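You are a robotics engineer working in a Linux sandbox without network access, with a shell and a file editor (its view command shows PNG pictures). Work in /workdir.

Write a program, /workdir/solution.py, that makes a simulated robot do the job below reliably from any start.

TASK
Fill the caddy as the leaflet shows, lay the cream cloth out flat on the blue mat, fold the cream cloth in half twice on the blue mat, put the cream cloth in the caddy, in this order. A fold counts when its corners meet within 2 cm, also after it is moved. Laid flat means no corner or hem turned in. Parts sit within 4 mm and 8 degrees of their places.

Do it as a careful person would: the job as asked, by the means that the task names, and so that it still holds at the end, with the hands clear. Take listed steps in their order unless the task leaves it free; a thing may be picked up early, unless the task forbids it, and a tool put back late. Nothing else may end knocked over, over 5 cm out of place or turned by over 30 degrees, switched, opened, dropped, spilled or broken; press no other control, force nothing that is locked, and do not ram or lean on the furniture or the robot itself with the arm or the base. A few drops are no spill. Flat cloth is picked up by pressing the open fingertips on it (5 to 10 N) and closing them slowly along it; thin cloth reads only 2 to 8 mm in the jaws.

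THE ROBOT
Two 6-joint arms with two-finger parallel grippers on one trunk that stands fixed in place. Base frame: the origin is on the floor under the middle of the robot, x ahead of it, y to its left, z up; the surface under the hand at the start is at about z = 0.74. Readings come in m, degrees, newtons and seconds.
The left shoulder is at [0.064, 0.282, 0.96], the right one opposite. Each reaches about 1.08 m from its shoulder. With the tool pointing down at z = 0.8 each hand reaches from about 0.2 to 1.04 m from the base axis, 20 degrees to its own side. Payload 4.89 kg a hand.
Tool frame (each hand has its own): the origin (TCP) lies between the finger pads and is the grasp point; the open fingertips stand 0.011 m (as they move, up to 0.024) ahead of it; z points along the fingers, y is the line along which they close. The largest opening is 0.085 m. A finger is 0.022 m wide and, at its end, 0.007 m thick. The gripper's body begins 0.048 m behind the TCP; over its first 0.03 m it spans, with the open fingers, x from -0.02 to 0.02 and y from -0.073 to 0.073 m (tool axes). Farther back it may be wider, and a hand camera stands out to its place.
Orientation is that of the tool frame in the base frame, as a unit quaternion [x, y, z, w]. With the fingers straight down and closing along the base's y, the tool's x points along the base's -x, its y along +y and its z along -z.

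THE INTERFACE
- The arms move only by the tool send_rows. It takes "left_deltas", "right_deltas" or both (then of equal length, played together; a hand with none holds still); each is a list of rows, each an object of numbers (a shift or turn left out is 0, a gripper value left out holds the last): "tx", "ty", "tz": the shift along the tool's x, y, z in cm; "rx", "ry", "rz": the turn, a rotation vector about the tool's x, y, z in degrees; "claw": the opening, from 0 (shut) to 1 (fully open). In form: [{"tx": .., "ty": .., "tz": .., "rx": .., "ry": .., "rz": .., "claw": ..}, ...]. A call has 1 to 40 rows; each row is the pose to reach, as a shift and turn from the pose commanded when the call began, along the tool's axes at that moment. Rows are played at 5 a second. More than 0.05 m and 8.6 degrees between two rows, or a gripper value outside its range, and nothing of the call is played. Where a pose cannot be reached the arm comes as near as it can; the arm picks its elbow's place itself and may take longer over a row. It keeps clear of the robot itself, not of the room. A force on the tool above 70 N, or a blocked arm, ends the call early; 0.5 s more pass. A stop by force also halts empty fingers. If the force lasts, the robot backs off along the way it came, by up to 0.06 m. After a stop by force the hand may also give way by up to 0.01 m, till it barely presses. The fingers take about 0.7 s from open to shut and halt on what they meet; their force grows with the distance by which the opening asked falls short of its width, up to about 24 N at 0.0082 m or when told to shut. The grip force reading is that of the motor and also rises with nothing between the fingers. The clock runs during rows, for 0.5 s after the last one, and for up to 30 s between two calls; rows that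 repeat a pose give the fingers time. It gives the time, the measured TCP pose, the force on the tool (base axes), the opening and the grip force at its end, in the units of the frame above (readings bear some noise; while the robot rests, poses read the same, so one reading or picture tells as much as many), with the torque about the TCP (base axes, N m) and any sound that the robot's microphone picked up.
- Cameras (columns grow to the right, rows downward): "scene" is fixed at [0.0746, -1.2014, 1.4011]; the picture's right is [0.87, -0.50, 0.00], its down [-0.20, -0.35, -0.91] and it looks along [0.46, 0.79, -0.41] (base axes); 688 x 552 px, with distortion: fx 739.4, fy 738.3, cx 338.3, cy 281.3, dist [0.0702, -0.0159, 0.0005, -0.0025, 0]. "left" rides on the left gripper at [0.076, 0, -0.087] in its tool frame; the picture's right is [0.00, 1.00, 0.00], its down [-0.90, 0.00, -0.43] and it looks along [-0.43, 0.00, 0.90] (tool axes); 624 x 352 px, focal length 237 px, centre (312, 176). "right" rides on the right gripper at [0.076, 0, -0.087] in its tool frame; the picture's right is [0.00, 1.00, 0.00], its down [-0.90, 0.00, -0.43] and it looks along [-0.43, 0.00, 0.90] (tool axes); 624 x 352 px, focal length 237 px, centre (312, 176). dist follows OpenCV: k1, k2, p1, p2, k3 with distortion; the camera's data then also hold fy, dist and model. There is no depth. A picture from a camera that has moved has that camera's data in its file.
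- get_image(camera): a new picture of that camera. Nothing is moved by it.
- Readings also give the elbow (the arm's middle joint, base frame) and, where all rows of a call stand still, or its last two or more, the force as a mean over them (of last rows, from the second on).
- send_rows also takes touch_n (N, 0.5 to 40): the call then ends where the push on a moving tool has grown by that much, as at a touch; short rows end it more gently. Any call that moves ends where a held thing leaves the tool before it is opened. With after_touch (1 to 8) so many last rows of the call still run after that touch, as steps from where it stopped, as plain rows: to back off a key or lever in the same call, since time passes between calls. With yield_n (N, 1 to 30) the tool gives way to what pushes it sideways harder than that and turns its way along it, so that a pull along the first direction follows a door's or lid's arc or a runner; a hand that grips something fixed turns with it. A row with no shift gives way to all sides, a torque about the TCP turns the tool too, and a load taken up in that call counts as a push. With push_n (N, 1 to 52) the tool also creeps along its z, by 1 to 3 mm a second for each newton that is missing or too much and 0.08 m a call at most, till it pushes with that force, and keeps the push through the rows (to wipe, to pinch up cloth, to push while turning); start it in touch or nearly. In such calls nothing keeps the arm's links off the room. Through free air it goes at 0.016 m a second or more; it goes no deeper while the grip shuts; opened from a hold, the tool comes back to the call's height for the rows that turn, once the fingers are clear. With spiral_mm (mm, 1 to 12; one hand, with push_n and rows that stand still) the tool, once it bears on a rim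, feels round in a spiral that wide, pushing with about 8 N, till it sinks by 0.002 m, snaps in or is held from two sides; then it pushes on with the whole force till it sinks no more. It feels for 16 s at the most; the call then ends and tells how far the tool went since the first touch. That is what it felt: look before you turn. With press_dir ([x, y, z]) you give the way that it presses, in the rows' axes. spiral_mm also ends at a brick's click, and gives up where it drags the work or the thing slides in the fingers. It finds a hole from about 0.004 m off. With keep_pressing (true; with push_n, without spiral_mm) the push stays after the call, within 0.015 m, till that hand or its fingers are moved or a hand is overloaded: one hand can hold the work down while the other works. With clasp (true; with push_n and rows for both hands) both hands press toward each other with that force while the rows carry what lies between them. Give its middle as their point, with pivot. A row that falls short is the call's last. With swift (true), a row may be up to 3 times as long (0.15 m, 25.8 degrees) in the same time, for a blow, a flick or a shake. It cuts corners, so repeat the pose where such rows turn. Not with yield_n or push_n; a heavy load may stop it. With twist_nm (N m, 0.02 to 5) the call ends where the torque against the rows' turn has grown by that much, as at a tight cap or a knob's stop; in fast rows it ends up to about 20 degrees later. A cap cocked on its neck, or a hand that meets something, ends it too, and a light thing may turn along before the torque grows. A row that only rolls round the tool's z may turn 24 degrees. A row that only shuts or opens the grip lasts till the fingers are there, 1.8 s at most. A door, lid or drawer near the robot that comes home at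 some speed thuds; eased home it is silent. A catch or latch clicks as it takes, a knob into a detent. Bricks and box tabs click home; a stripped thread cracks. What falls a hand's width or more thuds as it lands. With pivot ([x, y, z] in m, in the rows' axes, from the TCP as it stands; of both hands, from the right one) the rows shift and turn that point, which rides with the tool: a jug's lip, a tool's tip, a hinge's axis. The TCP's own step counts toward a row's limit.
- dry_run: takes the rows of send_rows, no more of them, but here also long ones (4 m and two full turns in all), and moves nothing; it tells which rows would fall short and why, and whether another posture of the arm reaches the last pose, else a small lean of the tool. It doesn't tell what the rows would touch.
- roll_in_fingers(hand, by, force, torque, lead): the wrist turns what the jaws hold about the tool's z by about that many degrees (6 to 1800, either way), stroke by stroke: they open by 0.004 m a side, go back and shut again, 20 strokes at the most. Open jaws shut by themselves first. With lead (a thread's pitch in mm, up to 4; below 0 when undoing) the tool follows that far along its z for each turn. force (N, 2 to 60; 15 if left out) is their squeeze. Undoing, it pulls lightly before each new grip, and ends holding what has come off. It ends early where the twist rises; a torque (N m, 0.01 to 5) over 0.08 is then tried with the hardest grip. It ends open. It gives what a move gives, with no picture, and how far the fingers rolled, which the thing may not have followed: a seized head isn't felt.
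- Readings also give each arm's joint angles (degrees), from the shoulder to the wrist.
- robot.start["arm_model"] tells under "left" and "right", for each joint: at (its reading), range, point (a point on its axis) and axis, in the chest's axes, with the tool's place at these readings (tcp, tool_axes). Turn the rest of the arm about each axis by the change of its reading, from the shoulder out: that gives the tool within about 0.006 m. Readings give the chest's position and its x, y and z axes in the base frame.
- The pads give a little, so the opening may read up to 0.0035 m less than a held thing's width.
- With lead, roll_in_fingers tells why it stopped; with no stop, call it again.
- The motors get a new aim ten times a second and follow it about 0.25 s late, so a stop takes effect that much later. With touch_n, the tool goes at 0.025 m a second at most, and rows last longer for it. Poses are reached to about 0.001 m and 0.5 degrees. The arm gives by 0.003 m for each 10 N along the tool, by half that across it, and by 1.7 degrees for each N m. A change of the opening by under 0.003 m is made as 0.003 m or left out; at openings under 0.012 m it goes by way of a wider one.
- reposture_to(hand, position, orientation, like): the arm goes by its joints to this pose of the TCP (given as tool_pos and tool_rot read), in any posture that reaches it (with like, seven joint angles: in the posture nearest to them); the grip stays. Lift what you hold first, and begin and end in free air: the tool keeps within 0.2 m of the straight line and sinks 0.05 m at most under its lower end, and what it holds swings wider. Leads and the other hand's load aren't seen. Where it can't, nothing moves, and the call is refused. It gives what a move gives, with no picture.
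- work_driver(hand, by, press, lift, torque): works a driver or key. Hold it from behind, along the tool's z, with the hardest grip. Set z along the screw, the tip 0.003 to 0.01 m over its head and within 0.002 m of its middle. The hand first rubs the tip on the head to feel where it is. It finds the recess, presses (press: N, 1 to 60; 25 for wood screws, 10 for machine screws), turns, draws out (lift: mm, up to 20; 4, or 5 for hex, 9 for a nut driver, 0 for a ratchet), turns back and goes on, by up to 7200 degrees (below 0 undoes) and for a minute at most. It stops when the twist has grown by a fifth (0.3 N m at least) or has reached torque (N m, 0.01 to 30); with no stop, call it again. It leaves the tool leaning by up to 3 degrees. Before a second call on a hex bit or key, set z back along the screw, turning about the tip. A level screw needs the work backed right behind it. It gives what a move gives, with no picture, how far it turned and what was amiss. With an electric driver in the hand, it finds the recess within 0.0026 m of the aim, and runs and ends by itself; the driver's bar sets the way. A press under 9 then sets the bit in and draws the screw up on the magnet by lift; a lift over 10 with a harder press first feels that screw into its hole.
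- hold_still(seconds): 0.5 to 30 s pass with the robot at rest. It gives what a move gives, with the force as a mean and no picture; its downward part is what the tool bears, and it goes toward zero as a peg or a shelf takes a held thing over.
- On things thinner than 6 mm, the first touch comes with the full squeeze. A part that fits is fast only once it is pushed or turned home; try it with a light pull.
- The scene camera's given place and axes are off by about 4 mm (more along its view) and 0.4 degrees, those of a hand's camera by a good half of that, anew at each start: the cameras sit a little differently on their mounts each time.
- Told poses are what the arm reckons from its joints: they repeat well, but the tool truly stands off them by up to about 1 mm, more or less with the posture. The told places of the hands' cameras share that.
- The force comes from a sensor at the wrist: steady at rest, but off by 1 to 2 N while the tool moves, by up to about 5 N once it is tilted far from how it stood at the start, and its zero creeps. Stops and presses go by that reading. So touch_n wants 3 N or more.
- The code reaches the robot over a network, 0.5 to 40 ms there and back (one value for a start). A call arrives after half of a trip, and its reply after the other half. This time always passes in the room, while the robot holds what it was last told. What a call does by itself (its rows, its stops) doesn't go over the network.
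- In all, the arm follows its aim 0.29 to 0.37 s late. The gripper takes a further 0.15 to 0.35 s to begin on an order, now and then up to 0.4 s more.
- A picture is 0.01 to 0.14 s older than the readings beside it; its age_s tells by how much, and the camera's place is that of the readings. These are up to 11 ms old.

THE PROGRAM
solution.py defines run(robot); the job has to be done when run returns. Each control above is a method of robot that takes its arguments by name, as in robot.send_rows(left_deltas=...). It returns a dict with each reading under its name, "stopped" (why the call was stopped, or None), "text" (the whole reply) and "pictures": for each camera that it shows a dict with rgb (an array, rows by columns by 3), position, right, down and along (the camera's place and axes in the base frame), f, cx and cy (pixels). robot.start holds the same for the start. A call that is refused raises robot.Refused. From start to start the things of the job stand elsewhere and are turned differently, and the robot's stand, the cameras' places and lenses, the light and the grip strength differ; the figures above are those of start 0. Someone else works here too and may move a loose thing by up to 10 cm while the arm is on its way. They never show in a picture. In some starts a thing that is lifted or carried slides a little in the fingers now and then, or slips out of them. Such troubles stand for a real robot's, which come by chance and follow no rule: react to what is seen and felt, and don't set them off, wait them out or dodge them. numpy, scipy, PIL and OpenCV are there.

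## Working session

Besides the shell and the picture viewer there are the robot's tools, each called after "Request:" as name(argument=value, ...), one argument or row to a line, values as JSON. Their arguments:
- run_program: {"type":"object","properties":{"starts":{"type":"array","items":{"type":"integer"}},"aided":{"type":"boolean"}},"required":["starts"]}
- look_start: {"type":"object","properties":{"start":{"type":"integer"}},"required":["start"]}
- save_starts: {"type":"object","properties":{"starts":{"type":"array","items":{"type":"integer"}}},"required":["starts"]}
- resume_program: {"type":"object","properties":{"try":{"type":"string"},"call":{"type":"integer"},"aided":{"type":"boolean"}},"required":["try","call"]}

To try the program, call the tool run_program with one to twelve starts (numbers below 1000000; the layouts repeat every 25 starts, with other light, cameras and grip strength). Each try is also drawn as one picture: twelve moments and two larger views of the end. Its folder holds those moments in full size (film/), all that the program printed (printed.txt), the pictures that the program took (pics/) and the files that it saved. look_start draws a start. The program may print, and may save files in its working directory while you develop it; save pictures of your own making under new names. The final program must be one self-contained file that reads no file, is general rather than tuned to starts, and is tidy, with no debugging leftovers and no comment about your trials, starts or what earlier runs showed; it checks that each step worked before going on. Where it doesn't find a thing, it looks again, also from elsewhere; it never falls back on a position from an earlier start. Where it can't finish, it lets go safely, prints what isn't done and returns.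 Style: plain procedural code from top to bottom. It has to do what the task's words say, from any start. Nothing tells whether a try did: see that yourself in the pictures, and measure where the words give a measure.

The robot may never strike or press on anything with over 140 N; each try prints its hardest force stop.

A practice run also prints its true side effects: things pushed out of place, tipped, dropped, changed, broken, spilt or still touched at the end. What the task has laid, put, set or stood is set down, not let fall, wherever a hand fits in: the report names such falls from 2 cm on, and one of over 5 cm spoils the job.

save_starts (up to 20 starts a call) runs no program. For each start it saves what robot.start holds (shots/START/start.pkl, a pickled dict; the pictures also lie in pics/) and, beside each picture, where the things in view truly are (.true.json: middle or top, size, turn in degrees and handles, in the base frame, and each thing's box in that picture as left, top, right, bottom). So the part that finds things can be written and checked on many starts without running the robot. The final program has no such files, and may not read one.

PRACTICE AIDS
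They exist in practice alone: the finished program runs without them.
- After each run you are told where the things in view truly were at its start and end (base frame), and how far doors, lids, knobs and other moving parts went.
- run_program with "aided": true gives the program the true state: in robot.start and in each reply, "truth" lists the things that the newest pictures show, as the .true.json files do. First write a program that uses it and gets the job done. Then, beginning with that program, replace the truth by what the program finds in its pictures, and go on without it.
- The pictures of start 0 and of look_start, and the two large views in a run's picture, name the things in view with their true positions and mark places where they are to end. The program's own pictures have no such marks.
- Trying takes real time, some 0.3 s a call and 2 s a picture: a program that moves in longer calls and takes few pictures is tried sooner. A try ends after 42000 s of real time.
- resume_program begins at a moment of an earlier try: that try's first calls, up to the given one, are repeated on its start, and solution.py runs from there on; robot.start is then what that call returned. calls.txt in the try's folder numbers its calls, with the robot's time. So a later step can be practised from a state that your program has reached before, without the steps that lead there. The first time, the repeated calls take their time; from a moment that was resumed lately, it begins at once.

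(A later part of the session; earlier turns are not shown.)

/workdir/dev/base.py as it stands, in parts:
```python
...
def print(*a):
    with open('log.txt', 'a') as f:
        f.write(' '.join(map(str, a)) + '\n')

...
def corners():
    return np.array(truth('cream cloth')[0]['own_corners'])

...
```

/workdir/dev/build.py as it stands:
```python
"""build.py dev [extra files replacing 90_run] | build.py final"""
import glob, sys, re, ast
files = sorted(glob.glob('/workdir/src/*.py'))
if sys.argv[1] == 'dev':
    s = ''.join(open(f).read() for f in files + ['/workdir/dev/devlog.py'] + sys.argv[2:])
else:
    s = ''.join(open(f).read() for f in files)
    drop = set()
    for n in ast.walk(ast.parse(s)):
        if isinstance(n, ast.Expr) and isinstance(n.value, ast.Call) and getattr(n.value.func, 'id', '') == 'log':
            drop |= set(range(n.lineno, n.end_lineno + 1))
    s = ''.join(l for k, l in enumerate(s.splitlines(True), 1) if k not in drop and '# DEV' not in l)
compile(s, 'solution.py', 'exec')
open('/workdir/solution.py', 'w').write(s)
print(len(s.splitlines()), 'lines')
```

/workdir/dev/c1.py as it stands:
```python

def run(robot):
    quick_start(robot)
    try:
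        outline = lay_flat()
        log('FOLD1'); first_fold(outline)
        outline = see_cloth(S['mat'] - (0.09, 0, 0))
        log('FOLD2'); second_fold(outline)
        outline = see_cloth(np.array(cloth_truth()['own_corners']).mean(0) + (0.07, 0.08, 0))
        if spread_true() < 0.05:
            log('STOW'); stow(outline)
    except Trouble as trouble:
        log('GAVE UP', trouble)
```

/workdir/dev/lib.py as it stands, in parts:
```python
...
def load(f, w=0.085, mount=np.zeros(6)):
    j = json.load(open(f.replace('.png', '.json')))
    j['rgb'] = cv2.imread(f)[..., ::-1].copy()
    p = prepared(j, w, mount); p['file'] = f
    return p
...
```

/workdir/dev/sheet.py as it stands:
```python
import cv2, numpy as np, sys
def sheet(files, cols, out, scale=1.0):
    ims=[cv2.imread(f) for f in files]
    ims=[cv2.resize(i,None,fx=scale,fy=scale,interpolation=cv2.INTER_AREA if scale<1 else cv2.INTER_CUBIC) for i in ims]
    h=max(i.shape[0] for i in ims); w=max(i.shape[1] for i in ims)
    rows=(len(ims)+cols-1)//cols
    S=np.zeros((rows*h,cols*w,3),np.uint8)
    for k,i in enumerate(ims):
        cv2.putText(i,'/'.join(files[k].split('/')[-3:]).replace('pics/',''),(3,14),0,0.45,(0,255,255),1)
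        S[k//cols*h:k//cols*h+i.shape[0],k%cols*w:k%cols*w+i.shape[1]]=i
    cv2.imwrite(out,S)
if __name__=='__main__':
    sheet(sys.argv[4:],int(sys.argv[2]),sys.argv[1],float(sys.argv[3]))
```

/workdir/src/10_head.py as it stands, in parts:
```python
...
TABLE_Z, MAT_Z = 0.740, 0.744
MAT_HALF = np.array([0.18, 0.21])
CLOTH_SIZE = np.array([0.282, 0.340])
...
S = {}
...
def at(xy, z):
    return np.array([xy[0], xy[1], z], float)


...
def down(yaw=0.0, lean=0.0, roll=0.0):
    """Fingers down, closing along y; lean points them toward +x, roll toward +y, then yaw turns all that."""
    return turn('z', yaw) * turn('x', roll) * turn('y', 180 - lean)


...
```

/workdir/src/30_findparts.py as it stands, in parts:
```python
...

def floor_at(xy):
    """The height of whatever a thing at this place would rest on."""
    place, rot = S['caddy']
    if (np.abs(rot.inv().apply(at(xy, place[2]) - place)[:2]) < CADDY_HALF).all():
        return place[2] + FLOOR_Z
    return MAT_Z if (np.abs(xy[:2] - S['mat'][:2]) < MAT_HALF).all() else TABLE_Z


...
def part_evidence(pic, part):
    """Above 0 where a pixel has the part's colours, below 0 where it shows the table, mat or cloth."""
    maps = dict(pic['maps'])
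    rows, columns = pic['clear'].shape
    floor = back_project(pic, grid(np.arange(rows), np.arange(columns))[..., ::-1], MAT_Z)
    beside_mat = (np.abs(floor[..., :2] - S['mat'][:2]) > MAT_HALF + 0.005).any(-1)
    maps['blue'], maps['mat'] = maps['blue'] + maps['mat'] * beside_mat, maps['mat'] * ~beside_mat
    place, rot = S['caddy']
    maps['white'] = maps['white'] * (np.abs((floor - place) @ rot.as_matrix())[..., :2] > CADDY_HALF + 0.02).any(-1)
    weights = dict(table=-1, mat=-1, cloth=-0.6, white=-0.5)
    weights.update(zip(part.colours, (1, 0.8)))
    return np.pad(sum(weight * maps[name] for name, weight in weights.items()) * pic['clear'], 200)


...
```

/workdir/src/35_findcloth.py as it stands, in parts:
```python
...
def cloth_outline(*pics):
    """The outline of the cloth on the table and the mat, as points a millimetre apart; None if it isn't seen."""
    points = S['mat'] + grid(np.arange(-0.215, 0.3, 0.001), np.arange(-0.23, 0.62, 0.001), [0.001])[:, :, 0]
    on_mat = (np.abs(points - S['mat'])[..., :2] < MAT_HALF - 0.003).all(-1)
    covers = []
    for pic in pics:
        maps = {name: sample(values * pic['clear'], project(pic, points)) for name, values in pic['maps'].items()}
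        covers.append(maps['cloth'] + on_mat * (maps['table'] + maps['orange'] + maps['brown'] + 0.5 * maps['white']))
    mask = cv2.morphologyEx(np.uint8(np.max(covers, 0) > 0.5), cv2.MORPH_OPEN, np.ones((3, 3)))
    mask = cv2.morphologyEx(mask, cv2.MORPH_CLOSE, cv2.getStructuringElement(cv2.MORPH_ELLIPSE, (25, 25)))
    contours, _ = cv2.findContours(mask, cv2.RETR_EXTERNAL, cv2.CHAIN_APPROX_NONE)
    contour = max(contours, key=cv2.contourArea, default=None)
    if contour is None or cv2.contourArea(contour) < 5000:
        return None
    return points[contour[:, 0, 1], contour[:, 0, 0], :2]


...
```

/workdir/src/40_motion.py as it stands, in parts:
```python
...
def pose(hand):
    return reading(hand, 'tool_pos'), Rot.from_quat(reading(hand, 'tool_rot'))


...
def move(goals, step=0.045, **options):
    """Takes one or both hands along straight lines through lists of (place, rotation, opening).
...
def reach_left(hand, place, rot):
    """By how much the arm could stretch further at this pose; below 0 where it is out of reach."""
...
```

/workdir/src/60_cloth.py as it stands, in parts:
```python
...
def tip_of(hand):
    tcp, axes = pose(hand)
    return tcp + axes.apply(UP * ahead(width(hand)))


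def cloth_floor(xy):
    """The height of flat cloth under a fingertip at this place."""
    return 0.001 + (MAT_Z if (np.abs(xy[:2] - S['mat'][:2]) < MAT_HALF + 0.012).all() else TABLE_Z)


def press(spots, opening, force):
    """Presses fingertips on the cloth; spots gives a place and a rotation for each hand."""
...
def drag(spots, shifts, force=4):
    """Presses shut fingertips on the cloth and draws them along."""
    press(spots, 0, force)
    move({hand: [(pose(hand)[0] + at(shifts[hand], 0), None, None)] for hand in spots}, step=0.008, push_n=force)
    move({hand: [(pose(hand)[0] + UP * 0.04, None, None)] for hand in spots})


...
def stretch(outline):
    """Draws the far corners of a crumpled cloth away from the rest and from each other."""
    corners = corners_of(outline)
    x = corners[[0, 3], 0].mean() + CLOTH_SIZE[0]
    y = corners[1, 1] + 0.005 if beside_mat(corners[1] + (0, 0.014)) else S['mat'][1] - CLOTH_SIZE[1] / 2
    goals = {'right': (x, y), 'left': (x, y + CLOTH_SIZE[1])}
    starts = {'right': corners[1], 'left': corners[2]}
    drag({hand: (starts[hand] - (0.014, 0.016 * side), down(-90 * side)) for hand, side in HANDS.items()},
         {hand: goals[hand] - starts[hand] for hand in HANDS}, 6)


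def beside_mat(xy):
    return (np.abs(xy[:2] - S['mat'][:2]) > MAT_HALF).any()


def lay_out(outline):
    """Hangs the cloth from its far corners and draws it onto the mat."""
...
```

```bash
cd /workdir && python3 - <<'E'
s = open('src/60_cloth.py').read()
s = s.replace("""    y = corners[1, 1] + 0.005 if beside_mat(corners[1] + (0, 0.014)) else S['mat'][1] - CLOTH_SIZE[1] / 2
""","""    y = S['mat'][1] - CLOTH_SIZE[1] / 2 if on_mat(corners[1:3], -0.02).all() else corners[1, 1] + 0.005
""")
s = s.replace('''def beside_mat(xy):
    return (np.abs(xy[:2] - S['mat'][:2]) > MAT_HALF).any()


''','')
s = s.replace('''def cloth_floor(xy):
    """The height of flat cloth under a fingertip at this place."""
    return 0.001 + (MAT_Z if (np.abs(xy[:2] - S['mat'][:2]) < MAT_HALF + 0.012).all() else TABLE_Z)
''','''def cloth_floor(xy):
    """The height of flat cloth under a fingertip at this place."""
    return 0.001 + (MAT_Z if on_mat(xy, 0.012) else TABLE_Z)
''')
s = s.replace('''    """Presses shut fingertips on the cloth and draws them along."""
    press(spots, 0, force)
    move({hand: [(pose(hand)[0] + at(shifts[hand], 0), None, None)] for hand in spots}, step=0.008, push_n=force)
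''','''    """Presses shut fingertips on the cloth and draws them along, but never from the table against the mat's edge."""
    press(spots, 0, force)
    goals = {}
    for hand in spots:
        way = np.linspace(0, 1, 30)[:, None] * at(shifts[hand], 0)
        blocked = on_mat(tip_of(hand) + way, 0.013) & ~on_mat(tip_of(hand), 0.009)
        goals[hand] = [(pose(hand)[0] + way[max(np.argmax(blocked) - 1, 0) if blocked.any() else -1], None, None)]
    move(goals, step=0.008, push_n=force)
''')
open('src/60_cloth.py','w').write(s)
s = open('src/30_findparts.py').read()
s = s.replace('''def floor_at(xy):''','''def on_mat(points, margin=0.0):
    return (np.abs(points[..., :2] - S['mat'][:2]) < MAT_HALF + margin).all(-1)


def floor_at(xy):''')
s = s.replace("return MAT_Z if (np.abs(xy[:2] - S['mat'][:2]) < MAT_HALF).all() else TABLE_Z","return MAT_Z if on_mat(xy) else TABLE_Z")
s = s.replace("beside_mat = (np.abs(floor[..., :2] - S['mat'][:2]) > MAT_HALF + 0.005).any(-1)","beside_mat = ~on_mat(floor, 0.005)")
open('src/30_findparts.py','w').write(s)
s = open('src/35_findcloth.py').read()
s = s.replace("    on_mat = (np.abs(points - S['mat'])[..., :2] < MAT_HALF - 0.003).all(-1)\n","")
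s = s.replace("covers.append(maps['cloth'] + on_mat * (maps['table'] + maps['orange'] + maps['brown'] + 0.5 * maps['white']))","stripes = maps['table'] + maps['orange'] + maps['brown'] + 0.5 * maps['white']\n        covers.append(maps['cloth'] + stripes * on_mat(points, -0.003))")
open('src/35_findcloth.py','w').write(s)
E
python3 dev/build.py dev dev/c1.py
```

```text
1396 lines
```

Request:
run_program(
  starts=[0,2,3,4,9,18,20,22],
  aided=true,
)

```text
start 0: the program ran to its end; ended at 131 s after 71 calls; force stops 0; side effects: none; picture: runs/039_start0/film.png
truly, at the start (base frame, m): blue starch bottle middle [0.763, 0.145, 0.803], turned -95.0 degrees; yellow stain stick middle [0.696, 0.334, 0.787], turned -57.0 degrees; round clothes brush middle [0.938, 0.296, 0.793], turned -40.0 degrees; green lint roll middle [0.872, 0.211, 0.79], turned 38.0 degrees; orange stopper middle [0.758, 0.224, 0.752], turned -1.0 degrees; cream cloth middle [0.574, 0.237, 0.74], its own corners [[0.449, 0.427, 0.741], [0.446, 0.09, 0.697], [0.691, 0.053, 0.745], [0.725, 0.392, 0.741]], 99% lying open; blue mat top [0.675, -0.105, 0.744], turned -90.0 degrees; caddy top [0.623, -0.475, 0.744], turned -90.0 degrees; caddy middle [0.66, -0.475, 0.772], turned -90.0 degrees
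truly, at the end (base frame, m): blue starch bottle middle [0.841, 0.15, 0.761], turned -86.0 degrees; yellow stain stick middle [0.687, 0.29, 0.752], turned 69.0 degrees; round clothes brush middle [0.938, 0.296, 0.793], turned -40.0 degrees; green lint roll middle [0.872, 0.211, 0.79], turned 38.0 degrees; orange stopper middle [0.758, 0.224, 0.752], turned -1.0 degrees; cream cloth middle [0.72, -0.096, 0.745], its own corners [[0.585, 0.087, 0.745], [0.571, -0.254, 0.745], [0.851, -0.27, 0.745], [0.836, 0.065, 0.745]], 98% lying open; blue mat top [0.675, -0.105, 0.744], turned -90.0 degrees; caddy top [0.623, -0.475, 0.744], turned -90.0 degrees; caddy middle [0.66, -0.475, 0.772], turned -90.0 degrees; leaflet middle [1.03, -0.142, 0.873], turned -91.0 degrees

start 2: the program ran to its end; ended at 33 s after 22 calls; force stops 0; side effects: pressing cloth is still touched; picture: runs/039_start2/film.png
truly, at the start (base frame, m): blue starch bottle middle [0.777, 0.313, 0.803], turned -34.0 degrees; yellow stain stick middle [0.881, 0.375, 0.786], turned 103.0 degrees; round clothes brush middle [0.865, 0.235, 0.793], turned -140.0 degrees; green lint roll middle [1.036, 0.256, 0.79], turned 7.0 degrees; orange stopper middle [0.704, 0.453, 0.752], turned 163.0 degrees; cream cloth middle [0.638, 0.274, 0.752], its own corners [[0.55, 0.393, 0.743], [0.557, 0.166, 0.741], [0.689, 0.156, 0.741], [0.715, 0.388, 0.741]], 41% lying open; blue mat top [0.725, -0.055, 0.744], turned -90.0 degrees; caddy top [0.673, -0.425, 0.744], turned -90.0 degrees; caddy middle [0.71, -0.425, 0.772], turned -90.0 degrees
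truly, at the end (base frame, m): blue starch bottle middle [0.777, 0.313, 0.803], turned -34.0 degrees; yellow stain stick middle [0.881, 0.375, 0.786], turned 103.0 degrees; round clothes brush middle [0.865, 0.235, 0.793], turned -140.0 degrees; green lint roll middle [1.036, 0.256, 0.79], turned 7.0 degrees; orange stopper middle [0.774, 0.482, 0.752], turned -160.0 degrees; cream cloth middle [0.68, 0.305, 0.747], its own corners [[0.521, 0.433, 0.743], [0.573, 0.155, 0.741], [0.785, 0.159, 0.741], [0.797, 0.461, 0.741]], 75% lying open; blue mat top [0.725, -0.055, 0.744], turned -90.0 degrees; caddy top [0.673, -0.425, 0.744], turned -90.0 degrees; leaflet middle [1.06, -0.077, 0.873], turned -89.0 degrees

start 3: the program ran to its end; ended at 34 s after 22 calls; force stops 0; side effects: pressing cloth is still touched; picture: runs/039_start3/film.png
truly, at the start (base frame, m): blue starch bottle middle [0.954, 0.144, 0.803], turned -94.0 degrees; yellow stain stick middle [0.859, 0.247, 0.786], turned 133.0 degrees; round clothes brush middle [0.648, 0.442, 0.793], turned -176.0 degrees; green lint roll middle [0.838, 0.319, 0.79], turned -29.0 degrees; orange stopper middle [0.938, 0.276, 0.752], turned 30.0 degrees; cream cloth middle [0.638, 0.274, 0.752], its own corners [[0.55, 0.393, 0.743], [0.557, 0.166, 0.741], [0.689, 0.156, 0.741], [0.715, 0.388, 0.741]], 41% lying open; blue mat top [0.725, -0.055, 0.744], turned -90.0 degrees; caddy top [0.673, -0.425, 0.744], turned -90.0 degrees; caddy middle [0.71, -0.425, 0.772], turned -90.0 degrees
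truly, at the end (base frame, m): blue starch bottle middle [0.954, 0.144, 0.803], turned -94.0 degrees; yellow stain stick middle [0.859, 0.247, 0.786], turned 133.0 degrees; round clothes brush middle [0.648, 0.442, 0.793], turned -176.0 degrees; green lint roll middle [0.838, 0.319, 0.79], turned -29.0 degrees; orange stopper middle [0.938, 0.276, 0.752], turned 30.0 degrees; cream cloth middle [0.679, 0.299, 0.747], its own corners [[0.519, 0.41, 0.743], [0.56, 0.155, 0.741], [0.771, 0.159, 0.741], [0.791, 0.464, 0.741]], 77% lying open; blue mat top [0.725, -0.055, 0.744], turned -90.0 degrees; caddy top [0.673, -0.425, 0.744], turned -90.0 degrees; leaflet middle [1.066, -0.131, 0.873], turned -103.0 degrees

start 4: the program crashed; ended at 97 s after 49 calls; force stops 0; side effects: none; picture: runs/039_start4/film.png
truly, at the start (base frame, m): blue starch bottle middle [0.716, 0.271, 0.803], turned 68.0 degrees; yellow stain stick middle [0.926, 0.381, 0.786], turned 6.0 degrees; round clothes brush middle [0.797, 0.227, 0.793], turned 91.0 degrees; green lint roll middle [0.858, 0.297, 0.79], turned -24.0 degrees; orange stopper middle [0.736, 0.377, 0.752], turned -155.0 degrees; cream cloth middle [0.567, 0.287, 0.739], its own corners [[0.445, 0.455, 0.701], [0.443, 0.12, 0.715], [0.709, 0.124, 0.745], [0.696, 0.456, 0.741]], 94% lying open; blue mat top [0.675, -0.055, 0.744], turned -90.0 degrees; caddy top [0.623, -0.425, 0.744], turned -90.0 degrees; caddy middle [0.66, -0.425, 0.772], turned -90.0 degrees
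truly, at the end (base frame, m): round clothes brush middle [0.797, 0.227, 0.793], turned 91.0 degrees; green lint roll middle [0.858, 0.297, 0.79], turned -24.0 degrees; cream cloth middle [0.581, -0.051, 0.746], its own corners [[0.515, 0.126, 0.746], [0.513, -0.215, 0.745], [0.514, -0.222, 0.745], [0.522, 0.118, 0.745]], 53% lying open; blue mat top [0.675, -0.055, 0.744], turned -90.0 degrees; caddy top [0.623, -0.425, 0.744], turned -90.0 degrees; leaflet middle [1.007, -0.036, 0.873], turned -90.0 degrees; caddy middle [0.66, -0.425, 0.772], turned -90.0 degrees
Traceback (most recent call last):
  File "solution.py", line 1391, in run
    log('FOLD2'); second_fold(outline)
                  ~~~~~~~~~~~^^^^^^^^^
  File "solution.py", line 1244, in second_fold
    pinch({hand: ((x, y), down(0, lean)) for hand, (x, lean) in hands.items()})
    ~~~~~^^^^^^^^^^^^^^^^^^^^^^^^^^^^^^^^^^^^^^^^^^^^^^^^^^^^^^^^^^^^^^^^^^^^^^
  File "solution.py", line 1075, in pinch
    press(spots, PINCH, 7)
    ~~~~~^^^^^^^^^^^^^^^^^
  File "solution.py", line 1054, in press
    goals = {hand: fingertips(hand, at(xy, cloth_floor(xy)), rot, opening) for hand, (xy, rot) in spots.items()}
                                           ~~~~~~~~~~~^^^^
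  File "solution.py", line 1049, in cloth_floor
    return 0.001 + (MAT_Z if on_mat(xy, 0.012) else TABLE_Z)
                             ~~~~~~^^^^^^^^^^^
  File "solution.py", line 337, in on_mat
    return (np.abs(points[..., :2] - S['mat'][:2]) < MAT_HALF + margin).all(-1)
                   ~~~~~~^^^^^^^^^
TypeError: tuple indices must be integers or slices, not tuple

start 9: the program ran to its end; ended at 58 s after 36 calls; force stops 0; side effects: none; picture: runs/039_start9/film.png
truly, at the start (base frame, m): blue starch bottle middle [0.924, 0.105, 0.803], turned -161.0 degrees; yellow stain stick middle [0.784, 0.079, 0.786], turned 73.0 degrees; round clothes brush middle [0.828, 0.219, 0.793], turned -81.0 degrees; green lint roll middle [0.817, 0.144, 0.79], turned 40.0 degrees; orange stopper middle [0.915, 0.241, 0.752], turned -5.0 degrees; cream cloth middle [0.639, 0.214, 0.74], its own corners [[0.511, 0.404, 0.741], [0.489, 0.065, 0.719], [0.758, 0.03, 0.745], [0.791, 0.369, 0.741]], 100% lying open; blue mat top [0.725, -0.155, 0.744], turned -90.0 degrees; caddy top [0.673, -0.525, 0.744], turned -90.0 degrees
truly, at the end (base frame, m): blue starch bottle middle [0.924, 0.105, 0.803], turned -161.0 degrees; yellow stain stick middle [0.784, 0.079, 0.786], turned 73.0 degrees; round clothes brush middle [0.828, 0.219, 0.793], turned -81.0 degrees; green lint roll middle [0.817, 0.144, 0.79], turned 40.0 degrees; orange stopper middle [0.915, 0.241, 0.752], turned -5.0 degrees; cream cloth middle [0.733, -0.144, 0.746], its own corners [[0.608, 0.046, 0.745], [0.578, -0.295, 0.745], [0.795, -0.315, 0.745], [0.884, 0.007, 0.745]], 96% lying open; blue mat top [0.725, -0.155, 0.744], turned -90.0 degrees; leaflet middle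 [1.049, -0.188, 0.873], turned -94.0 degrees; caddy middle [0.71, -0.525, 0.772], turned -90.0 degrees

start 18: the program ran to its end; ended at 60 s after 34 calls; force stops 0; side effects: pressing cloth is still touched; picture: runs/039_start18/film.png
truly, at the start (base frame, m): blue starch bottle middle [0.941, 0.138, 0.803], turned 56.0 degrees; yellow stain stick middle [0.891, 0.354, 0.786], turned -137.0 degrees; round clothes brush middle [0.9, 0.267, 0.793], turned 124.0 degrees; green lint roll middle [0.96, 0.354, 0.79], turned 3.0 degrees; orange stopper middle [0.848, 0.174, 0.752], turned -172.0 degrees; cream cloth middle [0.667, 0.247, 0.739], its own corners [[0.544, 0.43, 0.715], [0.547, 0.09, 0.698], [0.795, 0.07, 0.745], [0.809, 0.411, 0.741]], 96% lying open; blue mat top [0.775, -0.105, 0.744], turned -90.0 degrees; caddy top [0.723, -0.475, 0.744], turned -90.0 degrees
truly, at the end (base frame, m): blue starch bottle middle [0.941, 0.138, 0.803], turned 56.0 degrees; round clothes brush middle [0.9, 0.267, 0.793], turned 124.0 degrees; green lint roll middle [0.96, 0.354, 0.79], turned 3.0 degrees; orange stopper middle [0.848, 0.174, 0.752], turned -172.0 degrees; cream cloth middle [0.774, -0.097, 0.747], its own corners [[0.645, 0.089, 0.745], [0.627, -0.252, 0.745], [0.845, -0.27, 0.745], [0.914, 0.058, 0.745]], 92% lying open; blue mat top [0.775, -0.105, 0.744], turned -90.0 degrees; caddy top [0.723, -0.475, 0.744], turned -90.0 degrees; caddy middle [0.76, -0.475, 0.772], turned -90.0 degrees; leaflet middle [1.132, -0.101, 0.873], turned -96.0 degrees

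start 20: the program crashed; ended at 97 s after 48 calls; force stops 0; side effects: none; picture: runs/039_start20/film.png
truly, at the start (base frame, m): blue starch bottle middle [0.93, 0.282, 0.803], turned 66.0 degrees; yellow stain stick middle [0.836, 0.348, 0.786], turned -12.0 degrees; round clothes brush middle [1.017, 0.3, 0.793], turned 179.0 degrees; green lint roll middle [0.861, 0.459, 0.79], turned 57.0 degrees; orange stopper middle [0.775, 0.333, 0.752], turned 77.0 degrees; cream cloth middle [0.623, 0.387, 0.74], its own corners [[0.493, 0.566, 0.716], [0.491, 0.226, 0.713], [0.757, 0.215, 0.745], [0.761, 0.555, 0.741]], 100% lying open; blue mat top [0.725, 0.045, 0.744], turned -90.0 degrees; caddy top [0.673, -0.325, 0.744], turned -90.0 degrees; caddy middle [0.71, -0.325, 0.772], turned -90.0 degrees
truly, at the end (base frame, m): blue starch bottle middle [0.93, 0.282, 0.803], turned 66.0 degrees; yellow stain stick middle [0.836, 0.348, 0.786], turned -12.0 degrees; round clothes brush middle [1.017, 0.3, 0.793], turned 179.0 degrees; green lint roll middle [0.861, 0.459, 0.79], turned 57.0 degrees; orange stopper middle [0.775, 0.333, 0.752], turned 77.0 degrees; cream cloth middle [0.63, 0.046, 0.746], its own corners [[0.564, 0.225, 0.745], [0.563, -0.117, 0.745], [0.564, -0.125, 0.745], [0.57, 0.214, 0.745]], 52% lying open; blue mat top [0.725, 0.045, 0.744], turned -90.0 degrees; caddy top [0.673, -0.325, 0.744], turned -90.0 degrees; leaflet middle [1.063, -0.058, 0.873], turned -86.0 degrees; caddy middle [0.71, -0.325, 0.772], turned -90.0 degrees
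Traceback (most recent call last):
  File "solution.py", line 1391, in run
    log('FOLD2'); second_fold(outline)
                  ~~~~~~~~~~~^^^^^^^^^
  File "solution.py", line 1244, in second_fold
    pinch({hand: ((x, y), down(0, lean)) for hand, (x, lean) in hands.items()})
    ~~~~~^^^^^^^^^^^^^^^^^^^^^^^^^^^^^^^^^^^^^^^^^^^^^^^^^^^^^^^^^^^^^^^^^^^^^^
  File "solution.py", line 1075, in pinch
    press(spots, PINCH, 7)
    ~~~~~^^^^^^^^^^^^^^^^^
  File "solution.py", line 1054, in press
    goals = {hand: fingertips(hand, at(xy, cloth_floor(xy)), rot, opening) for hand, (xy, rot) in spots.items()}
                                           ~~~~~~~~~~~^^^^
  File "solution.py", line 1049, in cloth_floor
    return 0.001 + (MAT_Z if on_mat(xy, 0.012) else TABLE_Z)
                             ~~~~~~^^^^^^^^^^^
  File "solution.py", line 337, in on_mat
    return (np.abs(points[..., :2] - S['mat'][:2]) < MAT_HALF + margin).all(-1)
                   ~~~~~~^^^^^^^^^
TypeError: tuple indices must be integers or slices, not tuple

start 22: the program crashed; ended at 89 s after 48 calls; force stops 0; side effects: none; picture: runs/039_start22/film.png
truly, at the start (base frame, m): blue starch bottle middle [0.719, 0.116, 0.803], turned -119.0 degrees; yellow stain stick middle [0.725, 0.19, 0.786], turned -103.0 degrees; round clothes brush middle [0.732, 0.266, 0.793], turned 7.0 degrees; green lint roll middle [0.911, 0.003, 0.79], turned 108.0 degrees; orange stopper middle [0.818, 0.143, 0.752], turned -146.0 degrees; cream cloth middle [0.53, 0.192, 0.74], its own corners [[0.394, 0.366, 0.717], [0.391, 0.026, 0.73], [0.669, 0.022, 0.745], [0.664, 0.364, 0.741]], 100% lying open; blue mat top [0.625, -0.155, 0.744], turned -90.0 degrees; caddy top [0.573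, -0.525, 0.744], turned -90.0 degrees; caddy middle [0.61, -0.525, 0.772], turned -90.0 degrees
truly, at the end (base frame, m): blue starch bottle middle [0.719, 0.116, 0.803], turned -119.0 degrees; yellow stain stick middle [0.725, 0.19, 0.786], turned -103.0 degrees; round clothes brush middle [0.732, 0.266, 0.793], turned 7.0 degrees; green lint roll middle [0.911, 0.003, 0.79], turned 108.0 degrees; orange stopper middle [0.818, 0.143, 0.752], turned -146.0 degrees; cream cloth middle [0.531, -0.153, 0.746], its own corners [[0.464, 0.025, 0.745], [0.464, -0.317, 0.745], [0.466, -0.325, 0.745], [0.471, 0.014, 0.745]], 53% lying open; blue mat top [0.625, -0.155, 0.744], turned -90.0 degrees; caddy top [0.573, -0.525, 0.744], turned -90.0 degrees; leaflet middle [0.933, -0.306, 0.873], turned -102.0 degrees; caddy middle [0.61, -0.525, 0.772], turned -90.0 degrees
Traceback (most recent call last):
  File "solution.py", line 1391, in run
    log('FOLD2'); second_fold(outline)
                  ~~~~~~~~~~~^^^^^^^^^
  File "solution.py", line 1244, in second_fold
    pinch({hand: ((x, y), down(0, lean)) for hand, (x, lean) in hands.items()})
    ~~~~~^^^^^^^^^^^^^^^^^^^^^^^^^^^^^^^^^^^^^^^^^^^^^^^^^^^^^^^^^^^^^^^^^^^^^^
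  File "solution.py", line 1075, in pinch
    press(spots, PINCH, 7)
    ~~~~~^^^^^^^^^^^^^^^^^
  File "solution.py", line 1054, in press
    goals = {hand: fingertips(hand, at(xy, cloth_floor(xy)), rot, opening) for hand, (xy, rot) in spots.items()}
                                           ~~~~~~~~~~~^^^^
  File "solution.py", line 1049, in cloth_floor
    return 0.001 + (MAT_Z if on_mat(xy, 0.012) else TABLE_Z)
                             ~~~~~~^^^^^^^^^^^
  File "solution.py", line 337, in on_mat
    return (np.abs(points[..., :2] - S['mat'][:2]) < MAT_HALF + margin).all(-1)
                   ~~~~~~^^^^^^^^^
TypeError: tuple indices must be integers or slices, not tuple
```

```bash
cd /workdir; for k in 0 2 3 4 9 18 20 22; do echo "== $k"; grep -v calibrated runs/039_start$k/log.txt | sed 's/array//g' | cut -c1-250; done
```

```text
== 0
  26.4   cloth 0.08446 true [[-229, 195, -47], [16, 158, 1], [50, 497, -3], [-226, 532, -3]] open 0.99 top 0.745 sides 252 341 278 340 seen-true [[14, -7], [0, 0], [-2, 0], [11, -1]]
  33.7   5mm [(0.0057, (1.9)), (0.0035, (2.2))]
  36.2   pinched [(0.0016, (23.8), ([-0.6, -1.9,  7. ])), (0.0019, (23.5), ([0. , 1.1, 7.3]))]
  40.7   hang true [[-204, -153, 19], [-202, -172, 223], [-195, 164, 196], [-198, 187, 34]] open 0.12 top 1.003 sides 205 337 164 340
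  51.8   cloth 0.07051 true [[-150, -149, 1], [62, -170, 1], [56, 165, 1], [-131, 192, 1]] open 0.76 top 0.77 sides 213 335 189 342 seen-true [[0, 1], [0, 0], [10, 14], [1, 1]]
  63.9   cloth 0.08833 true [[-123, -147, 1], [156, -170, 1], [149, 166, 1], [-100, 194, 1]] open 0.97 top 0.758 sides 280 336 251 342 seen-true [[1, 1], [1, 1], [14, -2], [1, 0]]
  63.9   sides [340.7771 279.9464 333.5633 264.1524]
  73.1   cloth 0.09037 true [[-91, -151, 1], [189, -168, -1], [175, 167, 1], [-76, 190, 1]] open 0.97 top 0.757 sides 281 335 252 341 seen-true [[0, 0], [-1, 1], [15, -1], [0, 0]]
  73.1   sides [341.3298 279.4584 333.006  267.0805]
  79.9   5mm [(0.0051, (2.2)), (0.0049, (3.4))]
  86.0   pinched [(0.0019, (23.3), ([ 1.7, -1.1,  6.4])), (0.0049, (3.5), ([-1.1,  0.3,  6.2]))]
  93.1   AGAIN [(0.0019, (23.4), ([ 1.4, -0.9,  6.6])), (0.0024, (5.1), ([-0.2, -0.1,  0.6]))]
  95.8   AGAIN [(0.0019, (23.8), ([ 1.6, -1. ,  6.7])), (0.0019, (23.9), ([0.1, 0.3, 2.2]))]
 100.1   hang true [[-206, -147, 19], [-197, -168, 220], [-200, 171, 207], [-206, 193, 36]] open 0.1 top 1.001 sides 202 339 173 340
 111.1   cloth 0.07119 true [[-149, -148, 1], [68, -165, 1], [65, 169, 1], [-134, 192, 1]] open 0.77 top 0.766 sides 218 334 200 340 seen-true [[1, 1], [0, 0], [8, 15], [0, 0]]
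 122.3   cloth 0.08915 true [[-127, -149, 1], [153, -166, 1], [139, 169, 1], [-112, 192, 1]] open 0.97 top 0.757 sides 281 335 252 341 seen-true [[1, 0], [1, 2], [15, -1], [0, 0]]
 122.3   sides [341.2873 279.9295 332.5004 267.0805]
 131.2   cloth 0.08831 true [[-104, -149, 1], [176, -165, 1], [161, 170, 1], [-90, 192, 1]] open 0.98 top 0.757 sides 280 335 252 341 seen-true [[0, 1], [0, 1], [15, 0], [0, -1]]
 131.2   sides [339.8095 280.4568 334.5004 266.8277]
 131.2 GAVE UP the cloth does not lie flat
== 2
  26.2   cloth 0.03867 true [[-168, 221, -3], [-36, 211, -3], [-10, 443, -3], [-175, 448, -1]] open 0.41 top 0.781 PAIRS [-132.   10.] [-165.    5.] seen-true [[2, -1], [2, 1], [0, 1], [0, 0]]
  33.2 short left [-0.0408 -0.0371] time: 33.2
left_tool_pos: [0.7825, 0.4477, 0.7651]
left_tool_rot: [0.708, 0.706, 0.001, 0.001]
left_contact_force: [-1.0, -1.3, 6.0]
left_torque: [0.04, 0.02, 0.0]
left_gripper_width: 0.0
left_finger_force: 27.6
left_joint angles: [-12.9, 46.1, 0.0, 83.1, 129.4, 90.0, -102.9]
left_elbow: [0.3602, 0.
  33.2 GAVE UP the left hand fell short of its goal
== 3
  26.4   cloth 0.03929 true [[-168, 221, -3], [-36, 211, -3], [-10, 443, -3], [-175, 448, -1]] open 0.41 top 0.781 PAIRS [-132.   10.] [-165.    5.] seen-true [[1, 0], [8, 8], [0, 0], [0, -1]]
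  34.1 short left [-0.0452 -0.0447] time: 34.1
left_tool_pos: [0.7774, 0.4478, 0.7652]
left_tool_rot: [0.708, 0.706, 0.002, 0.002]
left_contact_force: [-1.2, -0.6, 5.8]
left_torque: [-0.05, 0.01, 0.01]
left_gripper_width: 0.0
left_finger_force: 27.6
left_joint angles: [-13.0, 45.6, 0.0, 84.2, 130.0, 90.0, -103.1]
left_elbow: [0.3571, 
  34.1 GAVE UP the left hand fell short of its goal
== 4
  26.7   cloth 0.08065 true [[-232, 175, -29], [34, 179, 1], [21, 511, -3], [-230, 510, -43]] open 0.94 top 0.753 sides 268 332 254 335 seen-true [[17, -48], [0, 0], [0, 1], [15, -1]]
  34.1   5mm [(0.0048, (3.3)), (0.0029, (2.3))]
  40.2   pinched [(0.0048, (3.6), ([0.6, 1.3, 6.7])), (0.0017, (33.8), ([0.6, 0.6, 6.3]))]
  42.9   AGAIN [(0.0017, (34.), ([ 0. , -0.2,  0.5])), (0.0017, (33.7), ([0.5, 0.4, 6.6]))]
  47.5   hang true [[-204, -152, 17], [-196, -168, 216], [-178, 168, 232], [-209, 187, 32]] open 0.11 top 1.001 sides 200 337 203 339
  59.5   cloth 0.07292 true [[-151, -156, 1], [70, -166, 1], [70, 165, 2], [-144, 182, 1]] open 0.79 top 0.773 sides 221 331 215 338 seen-true [[0, 2], [-1, -2], [-1, 6], [2, 2]]
  70.5   cloth 0.09195 true [[-134, -162, 1], [147, -168, 1], [145, 167, 1], [-134, 178, 1]] open 1.0 top 0.758 sides 281 335 279 340 seen-true [[0, 0], [1, 2], [2, 0], [2, 1]]
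  70.5   sides [340.5033 281.536  333.0015 279.2579]
  70.5 FOLD1
  77.7   5mm [(0.0036, (1.9)), (0.0036, (2.2))]
  79.3   pinched [(0.0019, (34.), ([-1.2,  0.2,  6.4])), (0.0019, (34.2), ([-1.4, -0.6,  8.2]))]
  79.3   mid true [[-116, -162, 1], [131, -171, 1], [129, 170, 1], [-115, 179, 1]] open 0.91 top 0.76 sides 247 341 244 341 [([0.0079, 0.1528, 0.0014]), ([ 0.0075, -0.1549,  0.0017])]
  82.6   hang true [[-221, -159, 11], [-222, -168, 13], [-211, 172, 18], [-220, 181, 12]] open 0.1 top 0.894 PAIRS [1. 9.] [-9.  9.]
  86.7   laid true [[-162, -160, 1], [-160, -167, 1], [-153, 173, 1], [-160, 181, 2]] open 0.52 top 0.764 PAIRS [-2.  7.] [-7.  8.]
  92.7   cloth 0.04896 true [[-162, -160, 1], [-161, -167, 1], [-153, 173, 1], [-160, 181, 2]] open 0.53 top 0.758 PAIRS [-1.  7.] [-7.  8.] seen-true [[3, -7], [139, -12], [133, 11], [1, 2]]
  92.7 FOLD2
  92.7   plan 0.03 {'left': (np.float64(0.5100000000000001), 0), 'right': (np.float64(0.6320000000000002), -22)} -0.17 near -0.169 width 0.144
== 9
  25.4   cloth 0.0903 true [[-236, 220, -25], [33, 185, 1], [66, 524, -3], [-214, 559, -3]] open 1.0 top 0.746 sides 273 341 282 340 seen-true [[21, -5], [1, 0], [-1, 1], [-1, 1]]
  31.1   5mm [(0.0037, (1.9)), (0.0037, (3.6))]
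  32.7   pinched [(0.0015, (43.1), ([-0.2, -0.3,  8.2])), (0.0015, (43.2), ([1.6, 1.3, 8.2]))]
  37.3   hang true [[-215, -141, 18], [-195, -170, 217], [-161, 157, 230], [-203, 199, 45]] open 0.15 top 1.0 sides 202 329 194 341
  48.0   cloth 0.07113 true [[-148, -143, 1], [61, -168, 1], [77, 161, 1], [-127, 197, 1]] open 0.76 top 0.771 sides 210 329 207 341 seen-true [[0, 1], [-25, -29], [0, 1], [0, 2]]
  57.8 short left [ 0.1513  0.0236 -0.1339] time: 57.8
left_tool_pos: [0.8763, -0.0114, 0.8071]
left_tool_rot: [0.706, 0.708, 0.001, 0.004]
left_contact_force: [-0.5, 0.6, 0.5]
left_torque: [-0.09, -0.06, -0.01]
left_gripper_width: 0.0
left_finger_force: 34.0
left_joint angles: [19.5, 81.1, 0.0, 5.5, 87.0, 90.0, -70.4]
left_elbow: [0.4538, 0.
  57.8 GAVE UP the left hand fell short of its goal
== 18
  28.0   cloth 0.0833 true [[-228, 195, -46], [20, 175, 1], [34, 516, -3], [-231, 535, -29]] open 0.96 top 0.745 sides 253 341 267 340 seen-true [[13, -93], [0, 2], [-1, 0], [16, 13]]
  34.6   5mm [(0.0032, (1.7)), (0.0051, (0.))]
  36.3   pinched [(0.0016, (27.), ([ 1. , -1.6,  6.3])), (0.0019, (27.), ([-0.1,  1.8,  6.9]))]
  40.7   hang true [[-211, -140, 18], [-184, -171, 221], [-163, 157, 228], [-206, 200, 52]] open 0.16 top 1.001 sides 207 329 186 342
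  51.7   cloth 0.07135 true [[-148, -147, 1], [63, -170, 1], [78, 161, 1], [-130, 194, 1]] open 0.78 top 0.773 sides 212 331 211 341 seen-true [[0, 1], [-22, -32], [0, 2], [1, 0]]
  60.0 short left [-0.0205 -0.0007] time: 60.0
left_tool_pos: [0.9053, 0.0381, 0.7695]
left_tool_rot: [0.707, 0.707, 0.003, 0.005]
left_contact_force: [-1.1, -0.9, 5.0]
left_torque: [-0.02, 0.17, -0.01]
left_gripper_width: 0.0
left_finger_force: 19.0
left_joint angles: [16.0, 85.9, 0.0, 1.1, 87.7, 90.0, -74.0]
left_elbow: [0.466, 0.29
  60.0 GAVE UP the left hand fell short of its goal
== 20
  26.5   cloth 0.08509 true [[-234, 181, -31], [32, 170, 1], [36, 510, -3], [-232, 521, -28]] open 1.0 top 0.745 sides 268 340 269 340 seen-true [[19, -78], [-1, -2], [-2, -2], [17, -2]]
  41.9   5mm [(0.0052, (0.1)), (0.0044, (0.1))]
  43.6   pinched [(0.0015, (36.7), ([ 1.2, -0.9,  6. ])), (0.0019, (36.6), ([0.3, 1.4, 6.5]))]
  48.0   hang true [[-209, -142, 17], [-201, -168, 215], [-168, 156, 219], [-218, 198, 45]] open 0.16 top 1.0 sides 200 326 186 341
  59.3   cloth 0.07297 true [[-151, -153, 1], [68, -164, 2], [73, 164, 1], [-143, 188, 1]] open 0.78 top 0.771 sides 219 328 217 341 seen-true [[0, 2], [-2, -3], [0, 1], [1, 0]]
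  70.7   cloth 0.0917 true [[-134, -159, 1], [147, -165, 1], [145, 166, 1], [-134, 182, 1]] open 0.99 top 0.759 sides 281 331 279 341 seen-true [[0, -1], [1, 2], [0, 2], [1, 1]]
  70.7   sides [343.0015 282.016  331.5094 278.8772]
  70.7 FOLD1
  77.5   5mm [(0.003, (1.9)), (0.003, (2.3))]
  79.3   pinched [(0.0019, (36.7), ([0.1, 0.1, 5.9])), (0.0019, (36.6), ([-0.5, -0.1,  6.5]))]
  79.3   mid true [[-117, -160, 1], [130, -167, 1], [129, 169, 1], [-116, 182, 1]] open 0.88 top 0.76 sides 247 336 245 342 [([0.0064, 0.1575, 0.0004]), ([ 0.0071, -0.1533,  0.0012])]
  82.6   hang true [[-227, -159, 12], [-226, -169, 14], [-204, 169, 18], [-222, 181, 13]] open 0.09 top 0.894 PAIRS [-1. 10.] [-18.  12.]
  86.8   laid true [[-162, -162, 1], [-161, -170, 1], [-155, 169, 1], [-161, 180, 1]] open 0.51 top 0.764 PAIRS [-1.  8.] [-6. 11.]
  92.6   cloth 0.04948 true [[-162, -162, 1], [-161, -170, 1], [-155, 169, 1], [-161, 180, 1]] open 0.52 top 0.758 PAIRS [-1.  8.] [-6. 11.] seen-true [[1, -8], [138, -8], [133, 14], [1, 2]]
  92.6 FOLD2
  92.6   plan 0.03 {'right': (np.float64(0.558), 0), 'left': (np.float64(0.6810000000000002), -22)} -0.05 near -0.171 width 0.145
== 22
  25.6   cloth 0.087 true [[-234, 181, -14], [44, 177, 1], [39, 519, -3], [-231, 521, -27]] open 1.0 top 0.745 sides 278 342 271 340 seen-true [[19, -1], [1, 1], [-1, 0], [16, 31]]
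  31.9   5mm [(0.0048, (0.1)), (0.0032, (2.6))]
  33.6   pinched [(0.0016, (29.3), ([ 0.6, -1.5,  6.3])), (0.0019, (28.6), ([-0.2,  1.1,  5.3]))]
  38.1   hang true [[-212, -149, 17], [-189, -170, 220], [-162, 156, 228], [-200, 192, 37]] open 0.12 top 1.001 sides 205 327 198 342
  50.1   cloth 0.07073 true [[-148, -152, 1], [63, -169, 1], [76, 161, 1], [-132, 189, 1]] open 0.77 top 0.765 sides 212 330 210 341 seen-true [[0, 1], [-1, -1], [0, 0], [0, 0]]
  61.8   cloth 0.09186 true [[-124, -166, 1], [157, -171, 1], [155, 163, 1], [-125, 176, 1]] open 1.0 top 0.758 sides 281 334 280 342 seen-true [[1, 1], [1, 1], [1, 0], [0, 0]]
  61.8   sides [341.5033 281.0445 333.006  280.8247]
  61.8 FOLD1
  70.2   5mm [(0.0032, (2.1)), (0.004, (1.6))]
  71.9   pinched [(0.0019, (29.3), ([ 1.1, -0.8,  5. ])), (0.0019, (29.4), ([0.1, 1. , 6.1]))]
  71.9   mid true [[-107, -166, 1], [140, -174, 1], [136, 165, 1], [-107, 176, 1]] open 0.92 top 0.761 sides 247 339 243 342 [([0.0163, 0.1492, 0.0012]), ([ 0.017 , -0.1571,  0.0014])]
  75.2   hang true [[-217, -159, 11], [-218, -168, 13], [-214, 169, 17], [-224, 181, 12]] open 0.09 top 0.894 PAIRS [1. 9.] [-10.  12.]
  79.2   laid true [[-161, -162, 1], [-159, -170, 1], [-154, 169, 1], [-161, 180, 1]] open 0.52 top 0.764 PAIRS [-2.  8.] [-7. 11.]
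  85.0   cloth 0.04893 true [[-161, -162, 1], [-159, -170, 1], [-154, 169, 1], [-161, 180, 1]] open 0.53 top 0.758 PAIRS [-2.  8.] [-7. 11.] seen-true [[2, -8], [138, -7], [132, 14], [0, 0]]
  85.0 FOLD2
  85.0   plan 0.03 {'left': (np.float64(0.4600000000000001), 0), 'right': (np.float64(0.5820000000000002), -22)} -0.17 near -0.169 width 0.144
```

```bash
cd /workdir && ls runs/039_start2/film | tail -3; python3 - <<'E'
import json,glob,numpy as np
for k in range(25):
    f=glob.glob(f'shots/{k}/pics/*scene.true.json')[0]
    T=json.load(open(f)); T=T if isinstance(T,list) else T.get('things',T)
    m=[t for t in T if t['name']=='blue mat'][0]['top']; c=[t for t in T if t['name']=='cream cloth'][0]
    C=np.array(c['own_corners'])[[1,2,3,0]]
    print(k,m[:2],np.round((C-m)*1000).astype(int).tolist(),c['lies_open'])
E
python3 dev/sheet.py view/a.png 2 0.9 $(ls runs/039_start2/film/* | tail -1) $(ls runs/039_start3/film/* | tail -1) $(ls runs/039_start0/pics/*left.png | tail -1) $(ls runs/039_start4/pics/*left.png | tail -1)
```

```text
09_33s.png
10_33s.png
11_33s.png
0 [0.675, -0.105] [[-229, 195, -47], [16, 158, 1], [50, 497, -3], [-226, 532, -3]] 0.99
1 [0.675, -0.005] [[-234, 209, -30], [33, 204, 2], [29, 545, -3], [-234, 550, -33]] 0.99
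2 [0.725, -0.055] [[-168, 221, -3], [-36, 211, -3], [-10, 443, -3], [-175, 448, -1]] 0.41
3 [0.725, -0.055] [[-168, 221, -3], [-36, 211, -3], [-10, 443, -3], [-175, 448, -1]] 0.41
4 [0.675, -0.055] [[-232, 175, -29], [34, 179, 1], [21, 511, -3], [-230, 510, -43]] 0.94
5 [0.625, -0.105] [[-232, 161, -27], [37, 167, 1], [20, 508, -3], [-230, 501, -44]] 0.96
6 [0.775, -0.055] [[-231, 198, -14], [44, 237, -2], [6, 556, -3], [-232, 536, -56]] 0.93
7 [0.675, -0.105] [[-229, 232, -49], [15, 211, -3], [30, 552, -3], [-232, 573, -32]] 0.95
8 [0.625, -0.155] [[-231, 153, -12], [47, 174, 1], [12, 509, -4], [-232, 492, -50]] 0.98
9 [0.725, -0.155] [[-236, 220, -25], [33, 185, 1], [66, 524, -3], [-214, 559, -3]] 1.0
10 [0.675, -0.105] [[-211, 184, -3], [70, 206, 2], [34, 545, -3], [-238, 522, -25]] 1.0
11 [0.625, -0.155] [[-228, 215, -45], [21, 182, 1], [52, 519, -3], [-228, 552, -7]] 1.0
12 [0.675, -0.055] [[-233, 232, -37], [27, 219, -3], [20, 557, -3], [-230, 570, -28]] 0.94
13 [0.625, -0.105] [[-235, 187, -31], [31, 169, 1], [43, 510, -3], [-234, 528, -15]] 1.0
14 [0.675, -0.055] [[-232, 166, -11], [47, 181, 1], [21, 515, -3], [-235, 503, -39]] 0.99
15 [0.675, -0.105] [[-227, 175, -48], [18, 159, 1], [27, 494, -3], [-232, 516, -34]] 0.94
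16 [0.625, -0.155] [[-235, 216, -30], [30, 204, 2], [31, 501, 27], [-227, 556, -5]] 0.95
17 [0.675, 0.045] [[-230, 215, -51], [13, 184, 1], [40, 523, -3], [-231, 552, -23]] 0.96
18 [0.775, -0.105] [[-228, 195, -46], [20, 175, 1], [34, 516, -3], [-231, 535, -29]] 0.96
19 [0.675, -0.005] [[-231, 218, -7], [48, 224, -3], [35, 556, -3], [-234, 557, -27]] 1.0
20 [0.725, 0.045] [[-234, 181, -31], [32, 170, 1], [36, 510, -3], [-232, 521, -28]] 1.0
21 [0.625, -0.105] [[-232, 174, -37], [27, 156, 1], [38, 498, -3], [-230, 514, -27]] 0.99
22 [0.625, -0.155] [[-234, 181, -14], [44, 177, 1], [39, 519, -3], [-231, 521, -27]] 1.0
23 [0.675, -0.155] [[-232, 175, -33], [31, 179, 1], [15, 520, -3], [-229, 515, -49]] 0.95
24 [0.625, -0.055] [[-230, 184, -40], [26, 178, 1], [23, 520, -3], [-229, 524, -43]] 0.95
```

View /workdir/view/a.png

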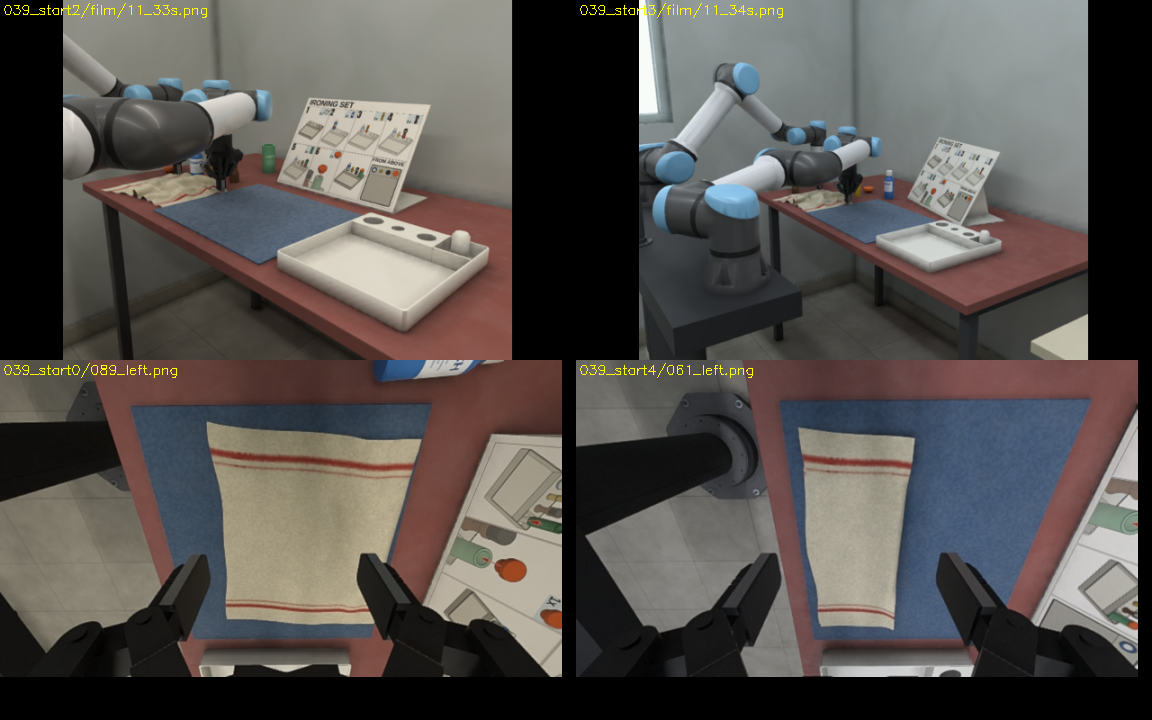

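```bash
cd /workdir && python3 - <<'E'
exec(open('dev/lib.py').read())
print(reach_left('left', np.array([0.9053, 0.0381, 0.7695]), down(-90)), reach_left('left', np.array([0.8763, -0.0114, 0.8071]), down(-90)))
E
grep -h -A14 "short" runs/039_start2/log.txt | head -5; tail -3 runs/039_start2/calls.txt | cut -c1-600
```

```text
-0.002601474795412728 -0.001517420370183653
  33.2 short left [-0.0408 -0.0371] time: 33.2
left_tool_pos: [0.7825, 0.4477, 0.7651]
left_tool_rot: [0.708, 0.706, 0.001, 0.001]
left_contact_force: [-1.0, -1.3, 6.0]
left_torque: [0.04, 0.02, 0.0]
20 28.6 s send_rows
21 29.8 s send_rows
22 33.2 s send_rows
```

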